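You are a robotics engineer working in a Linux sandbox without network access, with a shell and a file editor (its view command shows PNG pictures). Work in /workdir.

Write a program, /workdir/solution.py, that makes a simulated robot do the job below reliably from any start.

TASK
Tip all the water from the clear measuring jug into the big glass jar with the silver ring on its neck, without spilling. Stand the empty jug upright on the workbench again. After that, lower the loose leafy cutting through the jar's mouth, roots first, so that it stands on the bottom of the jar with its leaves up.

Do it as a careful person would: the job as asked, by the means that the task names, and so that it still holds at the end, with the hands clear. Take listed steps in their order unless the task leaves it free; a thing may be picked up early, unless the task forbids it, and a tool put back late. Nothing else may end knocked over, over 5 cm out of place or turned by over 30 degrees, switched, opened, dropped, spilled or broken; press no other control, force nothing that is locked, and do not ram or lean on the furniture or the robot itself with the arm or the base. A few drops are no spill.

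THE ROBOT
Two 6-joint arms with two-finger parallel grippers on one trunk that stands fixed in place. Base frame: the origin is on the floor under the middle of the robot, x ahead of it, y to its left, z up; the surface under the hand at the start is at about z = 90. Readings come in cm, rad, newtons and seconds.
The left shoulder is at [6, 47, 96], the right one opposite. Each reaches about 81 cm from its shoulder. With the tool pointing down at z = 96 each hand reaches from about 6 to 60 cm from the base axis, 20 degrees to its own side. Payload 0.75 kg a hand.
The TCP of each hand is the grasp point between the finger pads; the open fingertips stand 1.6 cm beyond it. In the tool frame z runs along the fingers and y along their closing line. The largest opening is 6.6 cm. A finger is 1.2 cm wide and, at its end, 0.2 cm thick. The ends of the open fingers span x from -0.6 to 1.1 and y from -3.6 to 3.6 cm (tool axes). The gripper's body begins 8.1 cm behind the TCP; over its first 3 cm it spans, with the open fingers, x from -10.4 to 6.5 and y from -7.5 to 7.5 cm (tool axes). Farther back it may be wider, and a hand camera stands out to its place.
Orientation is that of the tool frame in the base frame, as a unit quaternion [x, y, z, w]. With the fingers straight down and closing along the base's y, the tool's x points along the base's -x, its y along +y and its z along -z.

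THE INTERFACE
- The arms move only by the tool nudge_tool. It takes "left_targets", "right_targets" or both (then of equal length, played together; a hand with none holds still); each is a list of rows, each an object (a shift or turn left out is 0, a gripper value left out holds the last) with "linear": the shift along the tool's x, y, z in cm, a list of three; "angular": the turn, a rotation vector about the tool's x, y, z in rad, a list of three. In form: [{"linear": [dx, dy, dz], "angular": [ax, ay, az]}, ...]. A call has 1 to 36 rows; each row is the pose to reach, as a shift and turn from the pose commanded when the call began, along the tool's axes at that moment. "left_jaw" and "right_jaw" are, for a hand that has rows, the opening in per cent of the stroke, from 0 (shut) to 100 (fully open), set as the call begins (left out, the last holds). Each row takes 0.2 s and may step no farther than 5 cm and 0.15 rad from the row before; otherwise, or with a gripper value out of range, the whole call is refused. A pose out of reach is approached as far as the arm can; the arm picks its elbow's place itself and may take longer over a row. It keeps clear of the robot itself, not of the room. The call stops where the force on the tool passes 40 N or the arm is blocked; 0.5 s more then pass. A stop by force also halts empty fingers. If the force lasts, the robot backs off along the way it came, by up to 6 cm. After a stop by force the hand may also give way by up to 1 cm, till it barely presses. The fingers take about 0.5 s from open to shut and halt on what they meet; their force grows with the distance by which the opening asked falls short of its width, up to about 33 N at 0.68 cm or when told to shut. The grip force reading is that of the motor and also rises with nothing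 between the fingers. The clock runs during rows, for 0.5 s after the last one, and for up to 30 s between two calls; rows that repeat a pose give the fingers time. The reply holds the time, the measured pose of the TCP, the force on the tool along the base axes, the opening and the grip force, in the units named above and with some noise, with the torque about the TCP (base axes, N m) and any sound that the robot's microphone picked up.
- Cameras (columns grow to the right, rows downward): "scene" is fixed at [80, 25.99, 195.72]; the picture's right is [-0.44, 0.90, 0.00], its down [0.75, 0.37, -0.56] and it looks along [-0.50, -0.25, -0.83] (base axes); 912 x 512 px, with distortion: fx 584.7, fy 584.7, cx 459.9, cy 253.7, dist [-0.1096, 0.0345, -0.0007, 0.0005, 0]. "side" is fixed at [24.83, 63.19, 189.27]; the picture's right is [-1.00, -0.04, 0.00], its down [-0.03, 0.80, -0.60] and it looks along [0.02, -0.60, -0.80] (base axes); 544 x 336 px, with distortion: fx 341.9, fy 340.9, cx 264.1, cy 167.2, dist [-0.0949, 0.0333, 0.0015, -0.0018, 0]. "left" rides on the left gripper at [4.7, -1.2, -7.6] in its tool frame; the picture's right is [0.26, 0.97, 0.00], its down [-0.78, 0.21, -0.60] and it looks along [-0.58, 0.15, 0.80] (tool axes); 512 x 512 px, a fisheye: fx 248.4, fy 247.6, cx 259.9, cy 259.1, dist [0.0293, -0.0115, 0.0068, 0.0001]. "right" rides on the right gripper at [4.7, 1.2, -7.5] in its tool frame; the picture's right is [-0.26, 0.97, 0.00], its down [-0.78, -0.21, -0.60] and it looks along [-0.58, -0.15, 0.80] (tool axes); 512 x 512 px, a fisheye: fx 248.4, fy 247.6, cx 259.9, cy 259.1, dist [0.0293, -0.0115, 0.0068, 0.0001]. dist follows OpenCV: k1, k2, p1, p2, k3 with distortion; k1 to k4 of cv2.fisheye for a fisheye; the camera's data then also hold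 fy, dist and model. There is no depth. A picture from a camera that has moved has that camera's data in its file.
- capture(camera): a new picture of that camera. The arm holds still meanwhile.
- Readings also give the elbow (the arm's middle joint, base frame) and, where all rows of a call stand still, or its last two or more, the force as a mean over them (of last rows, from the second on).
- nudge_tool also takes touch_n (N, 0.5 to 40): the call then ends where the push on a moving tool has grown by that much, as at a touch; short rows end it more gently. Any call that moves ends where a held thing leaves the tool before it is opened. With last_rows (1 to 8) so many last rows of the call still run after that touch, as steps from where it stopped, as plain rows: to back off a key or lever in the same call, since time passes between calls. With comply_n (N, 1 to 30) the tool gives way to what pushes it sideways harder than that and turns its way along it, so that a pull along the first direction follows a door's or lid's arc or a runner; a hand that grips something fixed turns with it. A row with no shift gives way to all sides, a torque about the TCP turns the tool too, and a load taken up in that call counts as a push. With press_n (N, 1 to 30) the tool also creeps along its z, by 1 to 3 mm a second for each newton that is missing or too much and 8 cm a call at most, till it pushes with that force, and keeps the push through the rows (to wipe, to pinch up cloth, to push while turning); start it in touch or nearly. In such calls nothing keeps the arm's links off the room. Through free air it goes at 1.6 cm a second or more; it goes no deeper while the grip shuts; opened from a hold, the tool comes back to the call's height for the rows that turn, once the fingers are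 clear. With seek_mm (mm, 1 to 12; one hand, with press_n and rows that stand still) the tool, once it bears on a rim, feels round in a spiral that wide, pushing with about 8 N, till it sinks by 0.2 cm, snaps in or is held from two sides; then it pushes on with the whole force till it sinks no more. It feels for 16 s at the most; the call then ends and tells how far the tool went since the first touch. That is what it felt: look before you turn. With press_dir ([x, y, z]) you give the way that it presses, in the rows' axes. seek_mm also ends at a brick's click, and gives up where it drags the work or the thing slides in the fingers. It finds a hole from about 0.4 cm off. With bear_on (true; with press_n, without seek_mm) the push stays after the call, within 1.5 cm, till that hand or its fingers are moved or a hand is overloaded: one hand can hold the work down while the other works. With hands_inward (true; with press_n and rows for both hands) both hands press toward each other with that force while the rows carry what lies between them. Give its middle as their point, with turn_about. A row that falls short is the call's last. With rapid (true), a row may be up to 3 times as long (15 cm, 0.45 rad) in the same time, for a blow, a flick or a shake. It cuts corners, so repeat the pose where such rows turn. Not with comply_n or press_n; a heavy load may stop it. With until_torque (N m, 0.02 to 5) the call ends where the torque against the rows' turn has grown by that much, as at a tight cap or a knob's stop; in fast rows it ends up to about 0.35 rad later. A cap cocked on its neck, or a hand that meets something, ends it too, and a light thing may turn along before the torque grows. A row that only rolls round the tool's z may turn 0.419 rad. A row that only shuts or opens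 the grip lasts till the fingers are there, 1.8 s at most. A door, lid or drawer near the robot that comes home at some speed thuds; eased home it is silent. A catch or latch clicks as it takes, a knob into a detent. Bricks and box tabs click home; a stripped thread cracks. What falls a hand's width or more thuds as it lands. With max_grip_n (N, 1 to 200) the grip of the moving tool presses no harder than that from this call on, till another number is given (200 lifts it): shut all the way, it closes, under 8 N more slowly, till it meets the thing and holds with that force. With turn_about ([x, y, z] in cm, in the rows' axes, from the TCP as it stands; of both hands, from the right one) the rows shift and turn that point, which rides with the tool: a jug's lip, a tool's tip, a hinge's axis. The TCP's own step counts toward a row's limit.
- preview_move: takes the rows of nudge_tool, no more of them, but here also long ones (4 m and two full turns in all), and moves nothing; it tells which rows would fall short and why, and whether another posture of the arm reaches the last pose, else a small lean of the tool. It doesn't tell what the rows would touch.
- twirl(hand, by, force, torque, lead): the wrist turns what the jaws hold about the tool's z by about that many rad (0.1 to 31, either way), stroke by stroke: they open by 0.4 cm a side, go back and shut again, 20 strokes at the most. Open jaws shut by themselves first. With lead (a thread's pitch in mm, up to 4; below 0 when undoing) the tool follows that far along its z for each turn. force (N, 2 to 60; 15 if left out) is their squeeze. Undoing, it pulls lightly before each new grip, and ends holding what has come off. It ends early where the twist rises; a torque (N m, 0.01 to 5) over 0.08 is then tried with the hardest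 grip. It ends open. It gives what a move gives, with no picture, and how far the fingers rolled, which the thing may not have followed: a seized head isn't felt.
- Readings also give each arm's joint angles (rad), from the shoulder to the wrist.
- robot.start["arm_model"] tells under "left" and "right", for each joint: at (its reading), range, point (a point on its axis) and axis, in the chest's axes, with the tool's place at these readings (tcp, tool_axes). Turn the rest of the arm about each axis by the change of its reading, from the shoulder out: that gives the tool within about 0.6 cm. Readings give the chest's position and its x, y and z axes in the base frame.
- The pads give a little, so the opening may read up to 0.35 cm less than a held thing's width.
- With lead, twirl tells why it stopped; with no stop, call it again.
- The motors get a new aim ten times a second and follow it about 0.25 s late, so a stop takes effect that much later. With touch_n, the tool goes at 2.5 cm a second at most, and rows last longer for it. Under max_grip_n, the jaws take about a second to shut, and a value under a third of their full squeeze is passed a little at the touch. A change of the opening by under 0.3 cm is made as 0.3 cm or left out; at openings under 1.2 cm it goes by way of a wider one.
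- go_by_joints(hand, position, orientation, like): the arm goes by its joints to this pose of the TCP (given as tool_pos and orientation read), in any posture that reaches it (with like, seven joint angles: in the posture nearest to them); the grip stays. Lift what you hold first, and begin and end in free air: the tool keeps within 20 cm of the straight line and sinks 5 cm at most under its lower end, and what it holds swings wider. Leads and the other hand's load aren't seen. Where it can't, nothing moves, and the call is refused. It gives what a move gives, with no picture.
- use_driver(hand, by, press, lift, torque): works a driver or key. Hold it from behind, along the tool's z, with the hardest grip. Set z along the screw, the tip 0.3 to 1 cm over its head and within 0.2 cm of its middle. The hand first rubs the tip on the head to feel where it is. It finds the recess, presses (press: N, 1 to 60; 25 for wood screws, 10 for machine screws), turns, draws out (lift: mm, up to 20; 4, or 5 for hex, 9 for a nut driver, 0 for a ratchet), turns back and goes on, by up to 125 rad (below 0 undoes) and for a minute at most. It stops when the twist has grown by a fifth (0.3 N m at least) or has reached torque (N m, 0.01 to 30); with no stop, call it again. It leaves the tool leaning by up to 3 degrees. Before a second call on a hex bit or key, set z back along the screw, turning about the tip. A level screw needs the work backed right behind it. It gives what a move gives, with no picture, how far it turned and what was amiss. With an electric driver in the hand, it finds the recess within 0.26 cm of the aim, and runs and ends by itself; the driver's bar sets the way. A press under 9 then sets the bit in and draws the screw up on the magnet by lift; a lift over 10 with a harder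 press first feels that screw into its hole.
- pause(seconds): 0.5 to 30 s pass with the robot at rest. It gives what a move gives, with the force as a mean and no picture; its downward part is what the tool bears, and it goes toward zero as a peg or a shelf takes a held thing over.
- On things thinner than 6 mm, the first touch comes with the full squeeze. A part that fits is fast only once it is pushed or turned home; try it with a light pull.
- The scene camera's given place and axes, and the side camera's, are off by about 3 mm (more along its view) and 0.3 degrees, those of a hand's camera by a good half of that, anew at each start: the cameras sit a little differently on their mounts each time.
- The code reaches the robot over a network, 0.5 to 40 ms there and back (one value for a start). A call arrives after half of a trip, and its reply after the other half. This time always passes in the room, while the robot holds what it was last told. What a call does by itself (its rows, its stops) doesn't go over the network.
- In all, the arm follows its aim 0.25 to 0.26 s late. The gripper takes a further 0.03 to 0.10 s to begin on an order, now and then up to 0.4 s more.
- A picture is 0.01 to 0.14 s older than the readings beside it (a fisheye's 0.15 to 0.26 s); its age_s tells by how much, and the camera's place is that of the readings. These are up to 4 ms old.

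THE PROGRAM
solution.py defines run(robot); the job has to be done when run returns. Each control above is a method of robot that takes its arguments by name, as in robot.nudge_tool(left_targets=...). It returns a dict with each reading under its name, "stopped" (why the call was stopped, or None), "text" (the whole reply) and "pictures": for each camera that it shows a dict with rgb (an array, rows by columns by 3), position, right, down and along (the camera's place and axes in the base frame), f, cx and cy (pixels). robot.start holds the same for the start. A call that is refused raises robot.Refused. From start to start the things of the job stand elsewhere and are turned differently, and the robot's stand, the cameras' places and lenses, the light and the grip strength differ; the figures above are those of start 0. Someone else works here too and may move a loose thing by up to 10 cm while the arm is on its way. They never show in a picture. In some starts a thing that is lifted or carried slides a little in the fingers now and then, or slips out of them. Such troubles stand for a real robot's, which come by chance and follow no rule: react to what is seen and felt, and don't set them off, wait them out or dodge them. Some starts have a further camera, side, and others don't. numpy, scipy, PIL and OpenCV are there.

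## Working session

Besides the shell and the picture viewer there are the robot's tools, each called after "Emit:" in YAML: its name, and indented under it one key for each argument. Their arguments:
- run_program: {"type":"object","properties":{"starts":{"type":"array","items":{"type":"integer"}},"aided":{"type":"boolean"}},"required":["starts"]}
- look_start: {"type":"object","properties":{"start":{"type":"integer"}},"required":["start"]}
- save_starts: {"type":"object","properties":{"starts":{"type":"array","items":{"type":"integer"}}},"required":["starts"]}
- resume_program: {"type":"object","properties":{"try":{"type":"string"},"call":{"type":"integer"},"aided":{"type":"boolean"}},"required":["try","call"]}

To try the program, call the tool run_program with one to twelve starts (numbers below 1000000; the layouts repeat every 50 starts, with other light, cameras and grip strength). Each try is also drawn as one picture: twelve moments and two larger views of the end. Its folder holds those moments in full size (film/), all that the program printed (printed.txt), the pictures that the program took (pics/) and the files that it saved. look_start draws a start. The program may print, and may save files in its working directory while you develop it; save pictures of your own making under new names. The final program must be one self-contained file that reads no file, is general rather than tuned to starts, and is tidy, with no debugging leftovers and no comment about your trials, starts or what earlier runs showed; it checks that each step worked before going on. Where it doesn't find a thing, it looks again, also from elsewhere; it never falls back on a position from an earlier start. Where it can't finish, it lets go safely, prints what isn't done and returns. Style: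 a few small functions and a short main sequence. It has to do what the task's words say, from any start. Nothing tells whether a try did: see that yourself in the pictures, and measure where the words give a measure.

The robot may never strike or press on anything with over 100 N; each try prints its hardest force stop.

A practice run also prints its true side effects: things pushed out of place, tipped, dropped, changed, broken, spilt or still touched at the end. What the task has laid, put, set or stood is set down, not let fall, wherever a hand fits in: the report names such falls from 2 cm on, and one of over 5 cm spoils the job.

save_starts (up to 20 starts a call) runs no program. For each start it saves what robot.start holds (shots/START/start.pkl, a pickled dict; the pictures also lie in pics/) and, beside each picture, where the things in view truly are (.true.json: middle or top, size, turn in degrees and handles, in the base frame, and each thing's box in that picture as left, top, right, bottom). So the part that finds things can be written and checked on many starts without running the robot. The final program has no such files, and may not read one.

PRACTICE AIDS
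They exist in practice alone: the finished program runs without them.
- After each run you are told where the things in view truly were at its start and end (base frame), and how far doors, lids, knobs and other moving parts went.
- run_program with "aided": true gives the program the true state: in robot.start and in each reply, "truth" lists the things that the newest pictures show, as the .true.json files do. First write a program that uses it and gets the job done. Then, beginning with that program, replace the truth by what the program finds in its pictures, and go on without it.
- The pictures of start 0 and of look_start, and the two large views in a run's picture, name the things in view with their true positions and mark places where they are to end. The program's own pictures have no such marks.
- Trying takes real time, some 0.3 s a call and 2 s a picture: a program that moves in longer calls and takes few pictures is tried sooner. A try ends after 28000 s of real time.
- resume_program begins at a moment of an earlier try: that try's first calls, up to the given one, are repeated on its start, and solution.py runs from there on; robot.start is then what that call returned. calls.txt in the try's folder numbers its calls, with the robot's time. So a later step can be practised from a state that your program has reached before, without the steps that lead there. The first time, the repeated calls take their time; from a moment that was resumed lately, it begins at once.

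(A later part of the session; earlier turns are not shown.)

```bash
cd /workdir; cat src/g_plan.py src/h_steps.py
```

```text
# ---------------------------------------------------------------- planning

APPROACH, LIFT = 7.0, 6.0
Plan = namedtuple("Plan", "score arm grasp way joints")
NO_PLAN = Plan(0, None, None, None, None)


class Room:
    """What one arm has to keep clear of. Behind the things the bench may be cluttered."""

    def __init__(self, scene, side, but=None):
        self.side = side
        self.balls = np.vstack([arm.balls() for arm in scene.arms.values() if arm.side != side]
                               + [place_balls(scene.where(thing), thing.balls) for thing in scene.places if thing is not but])
        self.back = max([pose[0, 3] for pose in scene.places.values()], default=35)

    def around(self, balls):
        x, z, radius = balls[..., 0], balls[..., 2], balls[..., 3]
        floor = BENCH + np.clip(x + radius - self.back - 7, 0.5, 11)
        walls = np.min([z - radius - floor, self.back + 22 - x - radius, 160 - z - radius], 0).min(-1)
        return np.minimum(gap(balls, self.balls), walls)

    def clearance(self, joints, opening):
        balls = arm_balls(self.side, joints, gripper_balls(opening))
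        return np.minimum(self.around(balls), gap(balls[..., 6:, :], shoulder_balls(self.side, joints)))


def route(room, start, goal, opening):
    """Joints to pass on a short, clear way; close to its ends, less room will do."""
    rng, share = np.random.default_rng(0), np.linspace(0, 1, 14)[:, None]
    ends = np.array([start, goal])
    tips, least = links(room.side, ends)[2][:, :3, 3], room.clearance(ends, opening) - 0.3
    for wanted, spread in (5, 0), (5, 0.2), (5, 0.4), (5, 0.7), (3.5, 0.4), (3.5, 0.7), (2, 0.4), (2, 0.7):
        vias = start + np.array([[1 / 3], [2 / 3]]) * (goal - start)
        if spread:
            vias = ends + rng.uniform(0, 0.5, (150, 2, 1)) * (ends[::-1] - ends) + rng.normal(0, spread, (150, 2, 6))
        stops = np.insert(np.clip(vias, LOWEST + 0.1, HIGHEST - 0.1).reshape(-1, 2, 6), [0, 2], ends, 1)
        joints = stops[:, :-1, None] + share * np.diff(stops, axis=1)[:, :, None]
        from_ends = norm(links(room.side, joints)[2][..., None, :3, 3] - tips, axis=-1)
        needed = np.minimum((least + 0.2 * from_ends).min(-1), wanted)
        clear = np.all((room.clearance(joints, opening) >= needed) & (ease_of(joints) >= min(*ease_of(ends), 0)), (1, 2))
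        if clear.any():
            stops = min(stops[clear], key=lambda s: norm(np.diff(s, axis=0), axis=1).sum())
            return stops[1:] if spread else stops[-1:]
    raise Trouble(f"no clear way for the {room.side} arm")


def best_plan(scene, thing, grasps, ways, free):
    """The best arm, grasp and way for the thing; grasps and ways are given as (cost, poses).

    The thing itself has to be clear of the room in the slice `free` of its way. Grasps that were tried cost more.
    """
    holder, best = scene.holder(thing), NO_PLAN
    grasps = [(0, inv(holder.hold))] if holder else grasps
    cost = np.add.outer([cost for cost, _ in ways],
                        [cost + 0.5 * sum(grasp is tried for tried in scene.tried) for cost, grasp in grasps])
    tools = np.array([way for _, way in ways])[:, None] @ np.array([grasp for _, grasp in grasps])[:, None]
    tools = np.concatenate([tools[:, :, :1] @ shift(z=0 if holder else -APPROACH), tools], 2)
    for arm in [holder] if holder else scene.arms.values():
        room, joints = Room(scene, arm.side, but=thing), solve(arm.side, tools)
        bound = np.minimum(ease_of(joints).min(-1) + (0.2 if holder else 0), 1) * np.exp(-cost)
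        for w, g in zip(*np.unravel_index(np.argsort(-bound, None)[:600], bound.shape)):
            if bound[w, g] <= best.score:
                break
            load = place_balls(ways[w][1], thing.balls)
            clear = min(room.clearance(joints[w, g], 3.0).min(), room.around(load[free]).min(initial=9) + 1,
                        gap(load, shoulder_balls(arm.side, joints[w, g, 1:])).min())
            score = bound[w, g] * min((clear - (-0.5 if holder else 0.5)) / 2, 1)
            if score > best.score:
                best = Plan(score, arm, grasps[g][1], ways[w][1], joints[w, g])
    return best


def aimed(point, azimuth, dip):
    """The tool at a point, pointing along `azimuth` and down by `dip`, with its camera below the fingers."""
    return shift(*point) @ turn("z", azimuth) @ turn("y", np.pi / 2 + dip)


def handle_grasps():
    """The fingers come from one side, slanted downward, and pinch the flat of the handle's upright bar."""
    return [(np.interp(dip, [5, 20, 35, 50], [0.2, 0, 0.15, 1.3]),
             aimed((9.5, -0.6 * way, min(9.7, 10.9 - dip / 24)), way * np.pi / 2, dip * DEG))
            for dip, way in product(range(5, 51, 5), (1, -1))]


def top_grasps():
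    """The fingers come from above and pinch the top of the handle: enough to slide the jug, not to lift it."""
    return [(abs(dip - 90) / 100, aimed((9.1, 0, 12.4), np.pi, dip * DEG) @ turn("z", roll))
            for dip, roll in product(range(45, 121, 15), (0, np.pi))]


def pouring(jar, bearing, tilt):
    """The jug tipped by `tilt` with its lip over the jar's mouth and its body toward `bearing`."""
    back = np.interp(tilt / DEG, [10, 40, 52], [9.0, 2.8, 1.1])
    above = np.interp(tilt / DEG, [10, 40, 52, 62, 75], [3.5, 4.2, 3.7, 2.9, 2.3])
    return (standing(*jar[:2, 3], bearing) @ shift(back, 0, JAR_HEIGHT + above)
            @ turn("y", -tilt) @ shift(*-LIP))


def carrying(jug, jar, bearing, twist):
    """The jug's way from the bench round the jar to where tipping begins, as it turns by `twist`."""
    end = pouring(jar, bearing, 10 * DEG)
    polar = [complex(*(pose[:2, 3] - jar[:2, 3])) for pose in (jug, end)]
    share = np.linspace(0, 1, POUR.carry - 1)
    spot = polar[0] * (polar[1] / polar[0]) ** share
    height = np.interp(share, [0, 1], [BENCH + LIFT, end[2, 3]])
    across = (shift(jar[0, 3] + spot.real, jar[1, 3] + spot.imag, height)
              @ turn("z", heading(jug) + share * twist) @ turn("y", -10 * DEG * share))
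    return np.concatenate([[jug], across])


def pour_ways(jug, jar):
    tilts = np.linspace(20, 102, 9) * DEG
    return [(abs(twist) / 15, np.concatenate([carrying(jug, jar, heading(jug) + twist, twist),
                                              pouring(jar, heading(jug) + twist, tilts)]))
            for twist in np.arange(-280, 281, 8) * DEG]


def stem_grasps():
    """The fingers pinch the upright stem below its leaf or, for more reach, the bare stem that bends over."""
    straight = [(abs(dip - 22) / 100 + ((off - 10) / 120) ** 2, aimed((0, -0.9, 21.0), (201 + off) * DEG, dip * DEG))
                for off, dip in product(range(-90, 91, 15), (2, 12, 22, 32))]
    return straight + [(1.4, aimed((-8.9, -3.0, 20.4), 9 * DEG, dip * DEG)) for dip in (-10, 5, 20, 35, 50)]


def over_jar(jar, yaw, height):
    """The cutting upright on the jar's axis, with its roots so high above the bench."""
    return standing(*jar[:2, 3], yaw) @ shift(z=height)


def plant_ways(cutting, jar):
    share = np.linspace(0, 1, PLANT.carry - 1)
    spots = cutting[:2, 3] + share[:, None] * (jar[:2, 3] - cutting[:2, 3])
    heights = np.interp(-norm(spots - jar[:2, 3], axis=1), [-16, -10], [LIFT, JAR_HEIGHT + 2.2])
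    return [(abs(twist) / 15, np.concatenate([
        [cutting], standing(*spots.T, heading(cutting) + share * twist) @ shift(z=heights),
        over_jar(jar, heading(cutting) + twist, np.linspace(JAR_HEIGHT, JAR_FLOOR, 5))]))
        for twist in np.arange(-200, 201, 10) * DEG]


# A way reaches the jar after `carry` poses. At pose `key`, the other hand's camera has to see the points `watched`.
Job = namedtuple("Job", "thing grasps loose_grasps ways carry key watched")
POUR = Job(JUG, handle_grasps(), top_grasps(), pour_ways, 14, 18, JUG.lines.points)
PLANT = Job(CUTTING, stem_grasps(), stem_grasps(), plant_ways, 11, 10, np.vstack([curve(stem[:4], 0.6) for stem in STEMS]))


def job_plan(scene, job, start=None):
    ways = job.ways(scene.where(job.thing) if start is None else start, scene.places[JAR])
    return best_plan(scene, job.thing, job.grasps, ways, slice(1, job.carry))


def shifting_ways(scene, job, least):
    """Ways to turn the thing on the bench, and to draw it a little aside, till its job scores over `least`."""
    start, others = scene.places[job.thing], np.vstack([place_balls(pose, thing.balls) for thing, pose in scene.places.items()
                                                        if thing is not job.thing])
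    share, ways = np.linspace(0, 1, 10), []
    for aside, twist in product((0, 5, -5, 10, -10), np.array([-130, -90, -60, -35, 0, 35, 60, 90, 130]) * DEG):
        way = shift(0, aside * share, 0.2 * (share > 0)) @ start @ turn("z", twist * share)
        gaps = gap(place_balls(way, job.thing.balls), others)
        score = job_plan(scene, job, way[-1]).score if gaps.min() >= min(gaps[0], 1.5) else 0
        if score > least:
            ways.append((abs(aside) / 12 + abs(twist) / 3 - np.log(score), way))
    return ways


def lookout(scene, arm, points, hiding, busy):
    """Joints from which this hand's camera sees the points past `hiding` balls, and keeps off `busy` balls."""
    room, target = Room(scene, arm.side), (points.min(0) + points.max(0)) / 2
    room.balls = np.vstack([room.balls, busy.reshape(-1, 4)])
    azimuth, dip, distance, roll, off = grid(np.arange(0, 360, 15) * DEG, np.array([25, 38, 50, 62]) * DEG,
                                             [26, 33, 41], [0, np.pi], np.array([5, 18, 40]) * DEG)
    tools = aimed(target, azimuth, dip) @ shift(z=-distance) @ turn("z", roll) @ turn("y", off) @ shift(*-arm.mount[:3, 3])
    eyes, joints = tools @ arm.mount, solve(arm.side, tools[:, None])[:, 0]
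    crossing = norm(np.cross((eyes[:, :3, 3] - target) / distance[:, None], scene.eye - target), axis=1) / norm(scene.eye - target)
    cost = distance / 40 + off / 3 + abs(dip - 50 * DEG) + (1 - crossing)
    best, bound = (0, arm.joints), np.minimum(ease_of(joints), 1) * np.exp(-cost)
    for i in np.argsort(-bound):
        if bound[i] <= best[0]:
            break
        balls, local = arm_balls(arm.side, joints[i], gripper_balls(STROKE)), place(inv(eyes[i]), points)
        seen = np.mean(unhidden(eyes[i, :3, 3], points, np.vstack([balls, hiding])) & (local[:, 2] > 0.6 * norm(local, axis=1)))
        score = bound[i] * min((room.clearance(joints[i], STROKE) - 2.5) / 2, 1)
        score *= seen ** 3 * (0.1 + unhidden(scene.eye, points, balls).mean()) / 1.1
        if score > best[0]:
            best = score, joints[i]
    return best[1]


# ---------------------------------------------------------------- the steps

RAISED = np.array([0, -0.5, 1.38, 0, 1.9, 0])
SURVEYS = np.array([[0.5, -0.58, 1.47, 0, 1.88, -1.0], [0.65, -0.15, 1.1, 0.2, 1.93, -0.6],
                    [1.3, -0.2, 0.98, -0.3, 1.93, 0.6]])


def park(scene, posture=SURVEYS[0]):
    for arm in scene.arms.values():
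        scene.travel(arm, posture * JOINT_SIGN[arm.side])


def survey(scene, things):
    """Look over the bench, from one posture after another, till the things are found."""
    for posture in SURVEYS:
        park(scene, posture)
        pictures = scene.capture()
        things = [thing for thing in things if not scene.find(pictures, thing)]
        if not things:
            return park(scene)
    raise Trouble(f"the {things[0].name} is not to be found")


def differs(pose, other, by):
    change = to_vector(inv(pose) @ other)
    return norm(change[:3]) > by or norm(change[3:]) > 7 * by * DEG


def off_axis(scene, thing):
    return norm((scene.where(thing) - scene.places[JAR])[:2, 3])


def close_in(scene, thing, plan):
    """Bring the fingers round the thing by the hand's own camera. They narrow before their wide roots come near it."""
    arm = plan.arm
    for distance in 3.7, 2.8, 1.3, -0.3:
        if distance < 0:
            arm.jaws(arm.gape)
        if arm.side not in scene.look(thing) or differs(scene.places[thing], plan.way[0], 2.2):
            raise Trouble(f"the {thing.name} is not where it was")
        target = scene.places[thing] @ plan.grasp @ shift(z=-distance)
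        arm.follow(target)
        arm.settle(target, 0.3)


def grip(scene, thing, plan):
    arm = plan.arm
    scene.tried.append(plan.grasp)
    arm.gape = 3.3 if thing is JUG and plan.grasp[2, 3] > 11 else 2.1
    arm.jaws(arm.gape + 1)
    scene.travel(arm, plan.joints[0])
    try:
        close_in(scene, thing, plan)
    except Trouble:
        arm.swing(plan.joints[:1])
        raise
    arm.held, arm.trail = thing, [scene.places[thing]]
    arm.hold = arm.first_hold = inv(arm.pose) @ scene.places[thing]
    arm.jaws(0)
    if arm.empty:
        raise Trouble(f"the fingers missed the {thing.name}")


def carry(arm, poses, pace=CAREFUL):
    """Take the held thing through poses, and remember the way."""
    arm.trail += list(np.reshape(poses, (-1, 4, 4)))
    arm.follow(poses @ inv(arm.hold), pace)


def watch(scene, arm, closely=False):
    """Measure the held thing and the jar afresh; gives whether the jar stands where it stood."""
    jar, cameras = scene.places[JAR], scene.look(arm.held)
    if arm.empty or not cameras or (closely and cameras == [arm.side]):
        raise Trouble(f"the {arm.held.name} is not seen in the fingers")
    if norm((arm.hold @ inv(arm.first_hold))[:3, 3]) > 2:
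        raise Trouble(f"the {arm.held.name} has slid in the fingers")
    return not differs(scene.places[JAR], jar, 2)


def watch_at_jar(scene, arm, closely):
    if not watch(scene, arm, closely):
        raise Trouble("the jar has moved")


def release(scene, arm):
    scene.places[arm.held] = upright(scene.where(arm.held))
    arm.held, arm.slipped, start = None, False, arm.pose
    arm.jaws(arm.gape)
    for distance in 1.5, 3.5, APPROACH:
        arm.follow(start @ shift(z=-distance))


def set_down(scene, arm, spot):
    """Lower the held thing till it is down, or pushes on the spot harder than friction does; let go and draw back."""
    arm.follow(shift(z=2.2) @ spot @ inv(arm.hold))
    friction = arm.upthrust
    with suppress(Trouble):
        scene.look(arm.held)
    arm.settle(shift(z=1.2) @ spot @ inv(arm.hold), 0.3)
    for _ in range(12):
        height = scene.where(arm.held)[2, 3] - spot[2, 3]
        if height < (-1 if arm.held.stout else -0.05) or arm.upthrust > np.interp(height, [0.3, 1.5], [friction + 3, 25]):
            break
        arm.follow(shift(z=height - 0.4) @ spot @ inv(arm.hold), SLOW)
    release(scene, arm)


def put_back(scene, arm):
    """Take the held thing back, a little above the way it came, and stand it down."""
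    trail = np.array(arm.trail)
    away = norm(to_vector(inv(scene.where(arm.held)) @ trail) * [1, 1, 1, 10, 10, 10], axis=1)
    back = shift(z=1.5) @ trail[1:away.argmin() + 1][::-1] @ inv(arm.hold)
    for first in range(0, len(back), 6):
        arm.follow(back[first:first + 6])
    set_down(scene, arm, trail[0])


def turn_round(scene, job, score):
    """Slide and turn the thing on the bench, if that gives its job a much better score."""
    ways = shifting_ways(scene, job, 3 * score)
    plan = best_plan(scene, job.thing, job.loose_grasps, ways, slice(0)) if ways else NO_PLAN
    if plan.score:
        grip(scene, job.thing, plan)
        for poses in np.array_split(plan.way[1:], 3):
            carry(plan.arm, poses, (1.0, 0.06))
        release(scene, plan.arm)
        survey(scene, [job.thing])


def post_lookout(scene, job, plan):
    """Bring the free hand's camera to where it sees the work at the jar."""
    other = scene.other(plan.arm)
    points = np.vstack([place(scene.places[JAR], JAR.lines.points), place(plan.way[job.key], job.watched)])
    working = arm_balls(plan.arm.side, plan.joints[1:], gripper_balls(1))
    busy = np.concatenate([working, place_balls(plan.way, job.thing.balls)], 1)
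    other.jaws(STROKE)
    scene.travel(other, lookout(scene, other, points, working[job.key], busy))


def fetch(scene, job):
    """Lift the thing and bring it to the jar; gives the arm and the heading that the thing has there."""
    plan = job_plan(scene, job)
    if plan.score < 0.06:
        turn_round(scene, job, plan.score)
        plan = job_plan(scene, job)
    if not plan.score:
        raise Trouble(f"the {job.thing.name} is out of reach")
    arm = plan.arm
    grip(scene, job.thing, plan)
    carry(arm, plan.way[1])
    arm.settle(plan.way[1] @ inv(arm.hold), 1.5)
    watch(scene, arm)
    for _ in range(3):
        plan = job_plan(scene, job)
        if not plan.score:
            break
        post_lookout(scene, job, plan)
        for leg in np.array_split(plan.way[2:job.carry], 2):
            if not watch(scene, arm):
                break
            carry(arm, leg)
        else:
            if watch(scene, arm):
                return arm, heading(plan.way[job.carry])
    raise Trouble(f"there is no way to bring the {job.thing.name} to the jar")


def pour(scene):
    survey(scene, [JAR, JUG, CUTTING])
    arm, bearing = fetch(scene, POUR)
    for tilt in range(14, 103, 4):
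        carry(arm, pouring(scene.places[JAR], bearing, tilt * DEG), (0.4, 0.012) if tilt > 50 else (0.9, 0.04))
        if tilt in (22, 34, 46, 58, 70, 82, 102):
            watch_at_jar(scene, arm, closely=tilt == 34)
    scene.robot.pause(seconds=3)
    if lean(scene.where(JUG)) < 93 * DEG:
        raise Trouble("the jug does not tip far enough")


def stand_jug(scene):
    if scene.holder(JUG):
        put_back(scene, scene.holder(JUG))
    park(scene)
    if not scene.look(JUG):
        survey(scene, [JUG])


def pass_mouth(scene, arm, yaw):
    """Lower the roots through the jar's mouth in short steps, each once they are centred; lift them if they catch."""
    jar, depth = scene.places[JAR], -1.4
    for within in np.linspace(0.3, 0.8, 24):
        arm.settle(over_jar(scene.places[JAR], yaw, JAR_HEIGHT - depth) @ inv(arm.hold))
        watch_at_jar(scene, arm, closely=depth < 0)
        reached = BENCH + JAR_HEIGHT - scene.where(CUTTING)[2, 3]
        if depth < 0:
            jar = scene.places[JAR]
        if differs(jar, scene.places[JAR], 0.9) or reached < depth - 0.9:
            depth = -1.4
        elif reached > 2.5:
            return
        elif off_axis(scene, CUTTING) < within or reached > 1:
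            depth += 0.9
    raise Trouble("the roots do not pass the jar's mouth")


def plant(scene):
    survey(scene, [JAR, CUTTING])
    if off_axis(scene, CUTTING) < 3:
        return
    arm, yaw = fetch(scene, PLANT)
    pass_mouth(scene, arm, yaw)
    arm.trail = [over_jar(scene.places[JAR], yaw, JAR_FLOOR)]
    arm.follow(over_jar(scene.places[JAR], yaw, 7) @ inv(arm.hold))
    watch_at_jar(scene, arm, closely=False)
    set_down(scene, arm, over_jar(scene.places[JAR], yaw, JAR_FLOOR) @ shift(0.4, 0.4))
    seen = scene.look(CUTTING)
    park(scene)
    if not seen or off_axis(scene, CUTTING) > 3:
        raise Trouble("the cutting is not seen standing in the jar")


def let_go(scene):
    """Stand down whatever is held, see where the things are now, and draw back the hands."""
    for arm in scene.arms.values():
        if arm.held:
            (release if arm.empty else put_back)(scene, arm)
    pictures = scene.capture()
    for thing in list(scene.places):
        scene.find(pictures, thing)
    park(scene)


def succeeds(step, scene):
    try:
        step(scene)
    except (Trouble, scene.robot.Refused) as trouble:
        print(f"{step.__name__.replace('_', ' ')}: {trouble}")
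        return False
    return True


def attempt(step, scene):
    """Do a step; after a trouble, let go and begin it anew."""
    for _ in range(4):
        if succeeds(step, scene):
            return True
        if not any(succeeds(let_go, scene) for _ in range(3)):
            break
    return False


def raise_hands(scene):
    park(scene, RAISED)


def run(robot):
    scene, steps = Scene(robot), [raise_hands, pour, stand_jug, plant]
    while steps and attempt(steps[0], scene):
        steps.pop(0)
    if steps:
        print("Not done:", ", ".join(step.__name__.replace("_", " ") for step in steps))
```

```bash
cd /workdir; cat dev/h.py; cat dev/sub.py; cat dev/x1.py; cat dev/lp.py; ls dev
```

```text
# ---- debugging harness
import pickle, time, inspect
np.set_printoptions(precision=2, suppress=True, linewidth=220)
NAMES = {JUG: 'measuring jug', JAR: 'big mason jar', CUTTING: 'pothos cutting'}
OFF = {JUG: (-1.5, 0, 0), JAR: (0, 0, 0), CUTTING: (4.4, 2.35, 0)}
MID = {JUG: 7.22, JAR: 8.7, CUTTING: 13.9}
def tpose(T, th, prior=None):
    t = T[NAMES[th]]
    if prior is None: return standing(t['centre'][0], t['centre'][1], 0 if th is JAR else t['yaw'] * DEG) @ shift(*OFF[th]) @ shift(z=t['foot_top_z'][0] - 90)
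    c = -np.array(OFF[th], float) + [0, 0, MID[th]]
    def res(v):
        p = prior @ from_vector(v); r = list((place(p, c[None])[0] - t['centre']) / .03) + [(lean(p) / DEG - t['tilt']) / .5] + list(v[3:] / DEG / [1.0 if th is JUG else 5, 5, 5])
        if t['tilt'] < 60 and th is not JAR: r.append(wrap(heading(p) - t['yaw'] * DEG) / DEG / .5)
        if th is JUG: r += list((place(p, np.array([[9.6, 0, 8.0]]))[0] - t['handles'][0]) / .05)
        return r
    return prior @ from_vector(least_squares(res, np.full(6, 1e-3)).x)
def vec(p): v = to_vector(p); return np.r_[v[:3], v[3:] / DEG]
def sup(sights): return ' '.join(f'{t.name[:3]}/{c[0]}:{s.support:.2f}*{s.shown:.1f}' for (t, c), s in sights.items() if s.shown > .05)
def stack(): return '>'.join(f.function for f in inspect.stack()[::-1] if f.function in ('pour', 'plant', 'stand_jug', 'fetch', 'grip', 'set_down', 'survey', 'let_go', 'turn_round'))
def say(*a): print(*a, file=open('log.txt', 'a'))
class Spy:
    def __init__(s, robot):
        s.r = robot; s.start = robot.start; s.Refused = robot.Refused; s.T = {}; s.n = 0; s.t = 0; s.see(robot.start); s.shots = {c: 0 for c in robot.start['pictures']}; s.snaps = []; s.log = []
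    def see(s, r):
        for t in r.get('truth', []):
            if t['name'] in NAMES.values():
                old = s.T.get(t['name']); s.T[t['name']] = t
                if old and norm(np.subtract(old['centre'], t['centre'])) > .25 and not (SC and SC[0].holder({v: k for k, v in NAMES.items()}[t['name']])): say('  !! moved', s.n, t['name'], old['centre'], old['yaw'], '->', t['centre'], t['yaw'], 'tilt', t['tilt'])
        s.t = r.get('t', s.t)
    def __getattr__(s, k):
        def f(**a):
            s.n += 1; r = getattr(s.r, k)(**a); s.see(r)
            for c, p in r.get('pictures', {}).items():
                s.shots[c] = s.shots.get(c, 0) + 1; p['id'] = (c, s.shots[c]); p['box'] = {t['name']: t.get('box') for t in r.get('truth', []) if t['name'] in NAMES.values()}
            s.log.append((k, a, {x: y for x, y in r.items() if x not in ('pictures', 'truth', 'text')}))
            extra = [l for l in r['text'].split('\n') if not l.startswith(('left_', 'right_', 't:', 'chest', 'left joints allow', 'right joints allow', 'taken', 'stops so far'))]
            if extra: say('  !! call', s.n, k, stack(), extra)
            return r
        return f
SC = []; _capture, _keep, _run, _init, _plan = Scene.capture, Look.keep, run, Scene.__init__, best_plan
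def init(sc, robot): _init(sc, robot); SC.append(sc)
def capture(sc):
    P = _capture(sc); s = sc.robot
    s.snaps.append(dict(tag=stack(), n=s.n, pics={c: p['id'] for c, p in P.items()}, box={c: p['box'] for c, p in P.items()}, T=dict(s.T), places={t.name: p for t, p in sc.places.items()},
        arms={k: dict({f: getattr(a, f) for f in ('reading', 'joints', 'opening', 'bias', 'hold', 'mount', 'command')}, held=a.held and a.held.name) for k, a in sc.arms.items()}))
    pickle.dump(s.snaps, open('snaps.pkl', 'wb')); pickle.dump(s.log, open('log.pkl', 'wb'))
    return P
def keep(look):
    sc = look.scene; s = sc.robot; th = list(look.frames)[-1]; arm = look.frames[th].parent and sc.holder(th); before = sc.where(th) if arm else None
    cheat = CHEAT and th is not CUTTING
    if not cheat: _keep(look)
    est = look.frames[th].pose(); txt = f'{len(s.snaps) - 1} n{s.n} t{s.t:.0f} {stack()} {sup(look.sights)} ev {look.evidence(th):.1f}'
    if NAMES[th] in s.T and NAMES[JAR] in s.T and JAR in look.frames:
        jar, tj = look.frames[JAR].pose()[:3, 3], tpose(s.T, JAR)[:3, 3]
        if arm:
            tr = tpose(s.T, th, before if th is JUG else est); pt = (LIP if th is JUG else np.zeros(3))[None]; rel = place(tr, pt)[0] - tj
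            txt += f' | tilt {lean(tr) / DEG:.0f} true {rel} err {place(est, pt)[0] - jar - rel} was {place(before, pt)[0] - sc.places[JAR][:3, 3] - rel} rot {vec(inv(tr) @ est)[3:].round()} w {arm.opening}'
        else: txt += f' | err {vec(inv(tpose(s.T, th)) @ est)[[0, 1, 2, 5]]} jar {(jar - tj)[:2]}'
    txt += ' b ' + ' '.join(str(vec(inv(a.reading) @ look.hands[k].pose()).round(1)) for k, a in sc.arms.items() if look.hands[k].error.any() and (not arm or a is arm))
    say(txt)
    if cheat:
        for t in look.frames:
            if not sc.holder(t): sc.places[t] = tpose(s.T, t)
    return look
def best_plan(*a):
    p = _plan(*a)
    if 'shifting_ways' not in [f.function for f in inspect.stack()]: say('  plan', a[1].name, round(float(p.score), 2), p.score and (p.arm.side, p.grasp[:3, 3], round(-np.arcsin(p.grasp[2, 2]) / DEG), round(heading(p.way[-1] @ turn('y', lean(p.way[-1]))) / DEG)))
    return p
Scene.__init__, Scene.capture, Look.keep = init, capture, keep
if CHEAT:
    _cameras = Look.cameras
    Look.cameras = lambda look, th: list(look.views) if th is not CUTTING and 'find' not in [f.function for f in inspect.stack()] else _cameras(look, th)
_release = release
def release(sc, arm):
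    s = sc.robot; th = arm.held
    if th and NAMES[th] in s.T: say('  release', th.name, 'est z %.2f' % (sc.where(th)[2, 3] - 90), 'true', s.T[NAMES[th]]['foot_top_z'][0] - 90, 'tilt', s.T[NAMES[th]]['tilt'], 'Fz', [r[arm.side + '_ft_force'][2] for k, a, r in s.log[-14:] if k == 'nudge_tool'])
    _release(sc, arm)
def run(robot):
    t = time.time(); spy = Spy(robot); _run(spy); say('end', spy.n, 't', spy.t, 'real', round(time.time() - t), [(t['centre'], t['yaw'], t['tilt']) for t in spy.T.values()])
def sub(p,a,b):
    p='/workdir/src/'+[f for f in __import__('os').listdir('/workdir/src') if f.startswith(p)][0]
    s=open(p).read(); assert s.count(a)==1,(p,a,s.count(a)); open(p,'w').write(s.replace(a,b))

def resume(robot, run, i):
    s = pickle.load(open(f'/workdir/runs/{run}/snaps.pkl', 'rb'))[i]; BY = {t.name: t for t in NAMES}
    robot.start.setdefault('pictures', {}); spy = Spy(robot); spy.T.update(s['T'])
    sc = Scene.__new__(Scene); sc.robot = spy; sc.arms = {}; sc.places = {BY[k]: v for k, v in s['places'].items()}; sc.tried = []; sc.eye = np.array([80, 26, 195.7]); SC.append(sc)
    for k, d in s['arms'].items():
        a = Arm.__new__(Arm); a.__dict__.update(d); a.side = k; a.robot = spy; a.held = BY.get(d['held']); a.slipped = False; a.haste = 1.0; a.gape = 2.1; a.trail = []; a.first_hold = a.hold; sc.arms[k] = a
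    return sc
def run(robot):
    sc = resume(robot, '016_start16', 28); arm = sc.holder(CUTTING); sc.look(CUTTING); yaw = heading(sc.where(CUTTING))
    def go(x, y, z, n=3):
        target = over_jar(sc.places[JAR], yaw, z) @ shift(x - 0.1, y + 0.55) @ inv(arm.hold)
        for _ in range(n):
            miss = to_vector(inv(arm.pose) @ target)
            if norm(miss[:3]) > .15 or norm(miss[3:]) > .6 * DEG: arm.follow(target, SLOW)
        sc.look(CUTTING)
        T = sc.robot.T; est = sc.where(CUTTING); tr = tpose(T, CUTTING, est); R = turn('z', -yaw)[:3, :3]
        say('PROBE', np.array([x, y, z]), 'est', R @ (est - sc.places[JAR])[:3, 3], 'true', R @ (tr - tpose(T, JAR))[:3, 3], 'tilt', T[NAMES[CUTTING]]['tilt'], T[NAMES[JAR]]['tilt'], T[NAMES[JAR]]['centre'])
    go(0, 0, 18.2); go(0, 0, 18.2); go(0, 0, 17.2, 1); go(0, 0, 16.3, 1)
    for z in 16.3, 14.6:
        for a in np.arange(0, 360, 30) * DEG:
            go(0, 0, z); go(1.0 * np.cos(a), 1.0 * np.sin(a), z, 2)
import sys,re
# lp.py run [from] : compact plant log
for run in sys.argv[1:]:
    print('==',run); on=False
    for l in open(f'/workdir/runs/{run}/log.txt'):
        l=l.rstrip()
        if 'plan cutting' in l: on=True; print(re.sub(r'array|\s+',' ',l)); continue
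        if not on: continue
        m=re.match(r'(\d+) n(\d+) t\d+ (\S+) .*tilt (\d+) true \[(.*?)\] err \[(.*?)\] was \[(.*?)\] rot \[(.*?)\] w (\S+)',l)
        f=lambda s:','.join('%.1f'%float(x) for x in s.split())
        if m: print(m[1],'n'+m[2],m[3].replace('plant>',''),'tilt',m[4],'true',f(m[5]),'err',f(m[6]),'w',m[9])
        elif '!!' in l: print(re.sub(r'big mason |pothos |; the comm.*|stopped in ','',l.strip())[:130])
        elif 'release' in l: print(l.strip()[:50])
base.py
c1.py
clut.py
cutviews.pkl
data.py
dbg.py
e1.py
e2.py
e3.py
e4.py
e5.py
e6.py
ev.pkl
ev.py
ev2.py
evf.py
evj.py
f1.py
f2.py
f3.py
fake.py
fitcut.py
fitjug.py
g1.py
g2.py
h.py
jo.py
jugviews.pkl
lg.py
lib.py
lp.py
m1.py
m2.py
p1.py
p10.py
p11.py
p2.py
p3.py
p4.py
p5.py
p6.py
p7.py
p8.py
p9.py
roots.npy
s1.py
s2.py
snap.py
sub.py
t1.py
t2.py
t3.py
t4.py
t5.py
t6.py
t7.py
t8.py
t9.py
v1.py
v10.py
v11.py
v12.py
v13.py
v2.py
v3.py
v4.py
v5.py
v6.py
v7.py
v8.py
v9.py
vox.npy
x1.py
```

```bash
cd /workdir; ls runs | tail -40 | tr '\n' ' '; python dev/lp.py 016_start18 016_start15 016_start19 | cut -c1-150 | head -120
```

```text
011_start21 012_start3 013_start0 013_start1 013_start26 013_start29 013_start6 013_start9 014_start0 014_start1 014_start26 014_start29 014_start6 014_start9 015_start10 015_start11 015_start12 015_start13 015_start14 015_start2 015_start26 015_start3 015_start4 015_start5 015_start7 015_start8 016_start0 016_start10 016_start14 016_start15 016_start16 016_start17 016_start18 016_start19 016_start20 016_start21 016_start22 016_start7 017_start16 018_start16 == 016_start18
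 plan cutting 0.42 ('right',  ([ 0. , -0.9, 21. ]), 12, -120)
23 n173 fetch tilt 3 true 2.9,-27.5,5.0 err 0.1,0.5,-0.1 w 0.0
 plan cutting 0.7 ('right',  ([-0.27, -0.95, 21.01]), 13, -127)
24 n179 fetch tilt 3 true 2.9,-27.8,5.3 err -0.2,-0.2,-0.3 w 0.0
25 n184 fetch tilt 1 true 1.4,-12.3,15.8 err -0.2,-0.2,-0.4 w 0.0
26 n189 fetch tilt 0 true 0.2,0.1,19.8 err -0.2,0.1,-0.3 w 0.0
27 n196 plant tilt 1 true -0.3,-0.1,19.2 err 0.2,0.2,-0.3 w 0.0
28 n202 plant tilt 1 true 0.3,-0.3,18.1 err -0.1,0.2,-0.3 w 0.0
29 n211 plant tilt 2 true 0.3,-0.3,17.6 err -0.3,0.1,-0.2 w 0.0
!! moved 215 jar [30.9, 5.2, 98.8] 48.0 -> [30.7, 5.4, 98.9] 48.0 tilt 3
!! moved 216 jar [30.7, 5.4, 98.9] 48.0 -> [30.5, 5.7, 99.0] 49.0 tilt 5
!! moved 217 jar [30.5, 5.7, 99.0] 49.0 -> [31.2, 5.4, 98.8] 50.0 tilt 1
30 n220 plant tilt 1 true 0.1,0.6,13.6 err 0.2,-0.5,2.5 w 0.0
!! moved 221 jar [31.2, 5.3, 98.7] 50.0 -> [32.3, 4.2, 98.7] 61.0 tilt 0
!! moved 222 jar [32.3, 4.2, 98.7] 61.0 -> [33.3, 6.9, 99.3] 70.0 tilt 13
!! call 222 nudge_tool let_go ['row 20 (right hand): the force on the tool passed its limit at 40 N (the readings are from after t
!! moved 223 jar [33.3, 6.9, 99.3] 70.0 -> [32.9, 5.0, 98.7] 69.0 tilt 0
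31 n228 let_go>set_down tilt 32 true -0.1,-31.2,7.6 err 0.6,4.8,-5.9 w 0.0
release cutting est z -0.15 true 0.0 tilt 32 Fz [-
!! moved 237 cutting [31.7, -17.2, 106.6] -53.0 -> [31.4, -19.4, 104.0] -82.0 tilt 1
!! moved 238 cutting [31.4, -19.4, 104.0] -82.0 -> [31.6, -19.8, 104.2] -82.0 tilt 2
!! moved 239 cutting [31.6, -19.8, 104.2] -82.0 -> [31.8, -20.0, 104.4] -82.0 tilt 4
!! moved 240 cutting [31.8, -20.0, 104.4] -82.0 -> [31.0, -19.8, 103.9] -79.0 tilt 0
 plan cutting 0.36 ('right',  ([ 0. , -0.9, 21. ]), 12, -91)
38 n282 fetch tilt 7 true -1.0,-28.8,5.0 err 0.1,0.2,0.0 w 0.0
 plan cutting 0.64 ('right',  ([-0.23, -0.96, 20.91]), 14, -99)
39 n288 fetch tilt 6 true -0.8,-29.0,5.2 err -0.4,-0.0,-0.2 w 0.0
40 n293 fetch tilt 1 true -0.5,-13.0,14.7 err -0.2,0.1,-0.1 w 0.0
41 n298 fetch tilt 0 true -0.1,-0.1,20.2 err -0.2,-0.1,-0.2 w 0.0
42 n306 plant tilt 1 true -0.3,-0.0,19.0 err 0.1,0.0,-0.1 w 0.0
43 n312 plant tilt 1 true 0.5,0.1,18.2 err -0.2,-0.1,-0.2 w 0.0
44 n317 plant tilt 1 true -0.2,-0.3,17.3 err 0.1,0.3,-0.2 w 0.0
45 n322 plant tilt 1 true 0.1,-0.3,16.2 err -0.1,0.3,-0.2 w 0.0
46 n327 plant tilt 1 true -0.0,-0.4,15.4 err 0.0,0.3,-0.2 w 0.0
47 n332 plant tilt 1 true 0.2,0.1,14.5 err -0.1,0.0,-0.1 w 0.0
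48 n337 plant tilt 1 true 0.1,-0.0,7.4 err -0.1,-0.2,-0.1 w 0.0
49 n342 set_down tilt 2 true 0.6,-0.3,4.2 err -0.1,-0.0,-0.1 w 0.0
release cutting est z 0.40 true 0.2999999999999971
!! moved 350 cutting [31.7, 9.3, 104.3] -98.0 -> [30.8, 9.6, 104.3] -91.0 tilt 2
!! moved 351 cutting [30.8, 9.6, 104.3] -91.0 -> [30.2, 9.4, 104.4] -89.0 tilt 3
!! moved 352 cutting [30.2, 9.4, 104.4] -89.0 -> [31.0, 9.8, 104.3] -90.0 tilt 0
== 016_start15
 plan cutting 0.29 ('right',  ([ 0. , -0.9, 21. ]), 12, -100)
23 n173 fetch tilt 4 true 1.8,-15.5,6.0 err -0.1,-0.1,-0.1 w 0.0
 plan cutting 0.43 ('right',  ([-0.3 , -0.97, 20.74]), 15, -140)
24 n180 fetch tilt 4 true 1.6,-15.4,6.5 err -0.0,0.3,-0.2 w 0.0
25 n185 fetch tilt 0 true 0.4,-7.9,20.4 err -0.3,0.4,-0.1 w 0.0
26 n190 fetch tilt 1 true 0.3,-0.8,19.3 err -0.3,0.2,-0.2 w 0.0
27 n196 plant tilt 1 true 0.3,-0.3,18.9 err -0.2,0.2,-0.2 w 0.0
28 n205 plant tilt 0 true 0.3,-0.3,18.4 err -0.1,0.2,-0.1 w 0.0
29 n213 plant tilt 0 true 0.1,-0.2,17.3 err -0.1,0.3,-0.2 w 0.0
30 n219 plant tilt 0 true 0.2,-0.2,16.2 err -0.2,0.2,-0.1 w 0.0
31 n224 plant tilt 0 true 0.3,-0.2,15.2 err -0.1,0.2,-0.0 w 0.0
32 n229 plant tilt 0 true 0.1,-0.2,14.4 err -0.0,0.2,-0.1 w 0.0
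33 n234 plant tilt 1 true 0.3,-0.6,7.2 err -0.3,0.1,-0.1 w 0.0
34 n239 set_down tilt 1 true 0.0,-0.7,3.1 err -0.0,-0.0,-0.1 w 0.0
34 n239 set_down tilt 1 true -0.0,-0.7,3.2 err -0.0,-0.1,-0.1 w 0.0
release cutting est z 0.52 true 0.7000000000000028
!! moved 245 cutting [41.4, 6.4, 104.6] -140.0 -> [41.4, 6.5, 104.3] -140.0 tilt 0
== 016_start19
 plan cutting 0.12 ('left',  ([ 0. , -0.9, 21. ]), 2, 128)
23 n186 fetch tilt 3 true -11.1,-17.3,3.1 err 0.7,0.7,2.4 w 0.0
 plan cutting 0.46 ('left',  ([-0.25, -0.87, 20.95]), -1, 113)
24 n192 fetch tilt 3 true -11.1,-17.1,3.9 err 0.8,0.8,2.5 w 0.0
25 n197 fetch tilt 4 true -5.1,-8.4,16.2 err 0.4,0.2,0.1 w 0.0
26 n202 fetch tilt 1 true 0.1,0.2,20.6 err 0.3,-0.2,-0.2 w 0.0
27 n208 plant tilt 1 true -0.3,-0.2,18.9 err 0.1,0.2,0.0 w 0.0
28 n213 plant tilt 1 true -0.4,-0.5,18.1 err 0.3,0.3,1.0 w 0.0
29 n222 plant tilt 3 true -0.1,-1.4,17.7 err 0.2,1.2,1.2 w 0.0
30 n231 plant tilt 4 true 0.0,-0.8,17.2 err -0.0,0.4,-0.1 w 0.0
31 n237 plant tilt 5 true 1.6,-0.1,17.7 err -0.3,0.0,-0.0 w 0.0
32 n242 plant tilt 2 true 0.7,0.2,17.9 err 0.1,0.2,-0.1 w 0.0
33 n248 plant tilt 1 true -0.1,-0.0,18.1 err 0.1,0.1,-0.3 w 0.0
34 n256 plant tilt 1 true -0.2,-0.3,17.3 err 0.2,0.1,-0.1 w 0.0
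35 n264 plant tilt 4 true -0.2,-0.1,17.4 err 0.1,0.3,-0.3 w 0.0
36 n271 plant tilt 1 true -0.4,-0.3,17.5 err 0.2,0.3,-0.1 w 0.0
37 n277 plant tilt 2 true -0.1,0.4,18.0 err 0.1,0.2,-0.1 w 0.0
38 n283 plant tilt 1 true -0.5,-0.3,18.1 err 0.3,0.3,-0.2 w 0.0
39 n292 plant tilt 1 true 0.0,-0.2,17.4 err -0.0,0.2,-0.2 w 0.0
40 n301 plant tilt 3 true -1.1,-0.5,17.3 err 0.3,0.5,-0.2 w 0.0
41 n310 plant tilt 1 true -0.6,-0.2,18.1 err 0.2,0.4,1.1 w 0.0
42 n316 plant tilt 1 true -0.3,-0.3,16.9 err 0.2,0.2,-0.1 w 0.0
43 n321 plant tilt 0 true -0.2,-0.2,17.1 err 0.1,0.1,-0.2 w 0.0
44 n326 plant tilt 0 true -0.2,-0.3,16.4 err 0.1,0.2,-0.2 w 0.0
45 n331 plant tilt 1 true -0.1,-0.5,15.4 err -0.1,0.3,-0.1 w 0.0
46 n337 plant tilt 0 true -0.2,-0.3,14.5 err 0.2,0.2,-0.2 w 0.0
47 n342 plant tilt 2 true 0.5,-0.0,7.7 err -0.1,0.2,-0.1 w 0.0
48 n347 set_down tilt 1 true -0.7,0.2,4.1 err 0.1,0.2,-0.1 w 0.0
release cutting est z 0.32 true 0.2999999999999971
```

```bash
cd /workdir; grep -n "def pass_mouth" -A22 src_v4/h_steps.py; grep -n "def plant" -A22 src_v4/h_steps.py; for r in runs/017* runs/018* runs/019*; do echo == $r; grep PROBE $r/log.txt | cut -c1-150 | head -60; done
```

```text
175:def pass_mouth(scene, arm, yaw):
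176-    """Centre the roots over the jar's mouth, and lower them through it."""
177-    for within in np.linspace(0.3, 0.7, 6):
178-        arm.settle(over_jar(scene.places[JAR], yaw, JAR_HEIGHT + 1.4) @ inv(arm.hold))
179-        watch_at_jar(scene, arm, closely=True)
180-        if off_axis(scene, CUTTING) < within:
181-            for height in JAR_HEIGHT + 0.2, JAR_HEIGHT - 0.8, JAR_HEIGHT - 1.8, JAR_HEIGHT - 3.3:
182-                arm.follow(over_jar(scene.places[JAR], yaw, height) @ inv(arm.hold), SLOW)
183-            watch_at_jar(scene, arm, closely=False)
184-            if scene.where(CUTTING)[2, 3] < BENCH + JAR_HEIGHT - 1.6:
185-                return
186-    raise Trouble("the roots do not pass the jar's mouth")
187-
188-
189-def plant(scene):
190-    survey(scene, [JAR, CUTTING])
191-    if off_axis(scene, CUTTING) < 3:
192-        return
193-    arm, yaw = fetch(scene, PLANT)
194-    pass_mouth(scene, arm, yaw)
195-    arm.trail = [over_jar(scene.places[JAR], yaw, JAR_FLOOR)]
196-    arm.follow(over_jar(scene.places[JAR], yaw, 7) @ inv(arm.hold))
197-    watch_at_jar(scene, arm, closely=False)
189:def plant(scene):
190-    survey(scene, [JAR, CUTTING])
191-    if off_axis(scene, CUTTING) < 3:
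192-        return
193-    arm, yaw = fetch(scene, PLANT)
194-    pass_mouth(scene, arm, yaw)
195-    arm.trail = [over_jar(scene.places[JAR], yaw, JAR_FLOOR)]
196-    arm.follow(over_jar(scene.places[JAR], yaw, 7) @ inv(arm.hold))
197-    watch_at_jar(scene, arm, closely=False)
198-    set_down(scene, arm, over_jar(scene.places[JAR], yaw, JAR_FLOOR))
199-    seen = scene.look(CUTTING)
200-    park(scene)
201-    if not seen or off_axis(scene, CUTTING) > 3:
202-        raise Trouble("the cutting is not seen standing in the jar")
203-
204-
205-def lost(scene, arm):
206-    """Whether the thing has left the fingers."""
207-    if arm.slipped or arm.opening < arm.held.thickness:
208-        return True
209-    return arm.held is CUTTING and not scene.look(CUTTING) and scene.find(scene.capture(), CUTTING)
210-
211-
== runs/017_start16
PROBE [ 0.   0.  18.2] est [-0.02  0.16 18.17] true [-0.02  0.23 18.3 ] tilt 0 0
PROBE [ 0.   0.  17.2] est [-0.02 -0.14 17.22] true [ 0.11 -0.19 17.41] tilt 1 0
PROBE [ 0.   0.  16.3] est [ 0.06 -0.28 17.17] true [ 0.03 -0.2  17.29] tilt 2 0
== runs/018_start16
PROBE [ 0.   0.  18.2] est [-0.1   0.56 18.21] true [-0.12  0.63 18.4 ] tilt 0 0 [29.8, -8.7, 98.7]
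PROBE [ 0.   0.  18.2] est [-0.12  0.6  18.2 ] true [-0.17  0.71 18.3 ] tilt 0 0 [29.8, -8.7, 98.7]
PROBE [ 0.   0.  17.2] est [-0.24  0.85 17.28] true [-0.17  0.94 17.4 ] tilt 0 0 [29.8, -8.7, 98.7]
PROBE [ 0.   0.  16.3] est [-0.25  0.85 17.27] true [-0.18  0.95 17.4 ] tilt 0 0 [29.8, -8.7, 98.7]
PROBE [ 0.   0.  16.3] est [-0.22  0.84 17.16] true [-0.35  1.23 17.43] tilt 1 2 [29.7, -9.0, 98.8]
PROBE [ 1.   0.  16.3] est [ 0.22  0.08 14.35] true [ 0.13  0.2  14.49] tilt 4 0 [29.9, -8.7, 98.7]
PROBE [ 0.   0.  16.3] est [-3.34  2.09 17.82] true [-3.48  1.96 17.99] tilt 4 0 [28.1, -5.5, 98.7]
PROBE [ 0.87  0.5  16.3 ] est [-0.72  1.43 17.36] true [-0.58  1.63 17.64] tilt 2 1 [28.0, -5.6, 98.8]
== runs/019*grep: runs/019*/log.txt: No such file or directory
```

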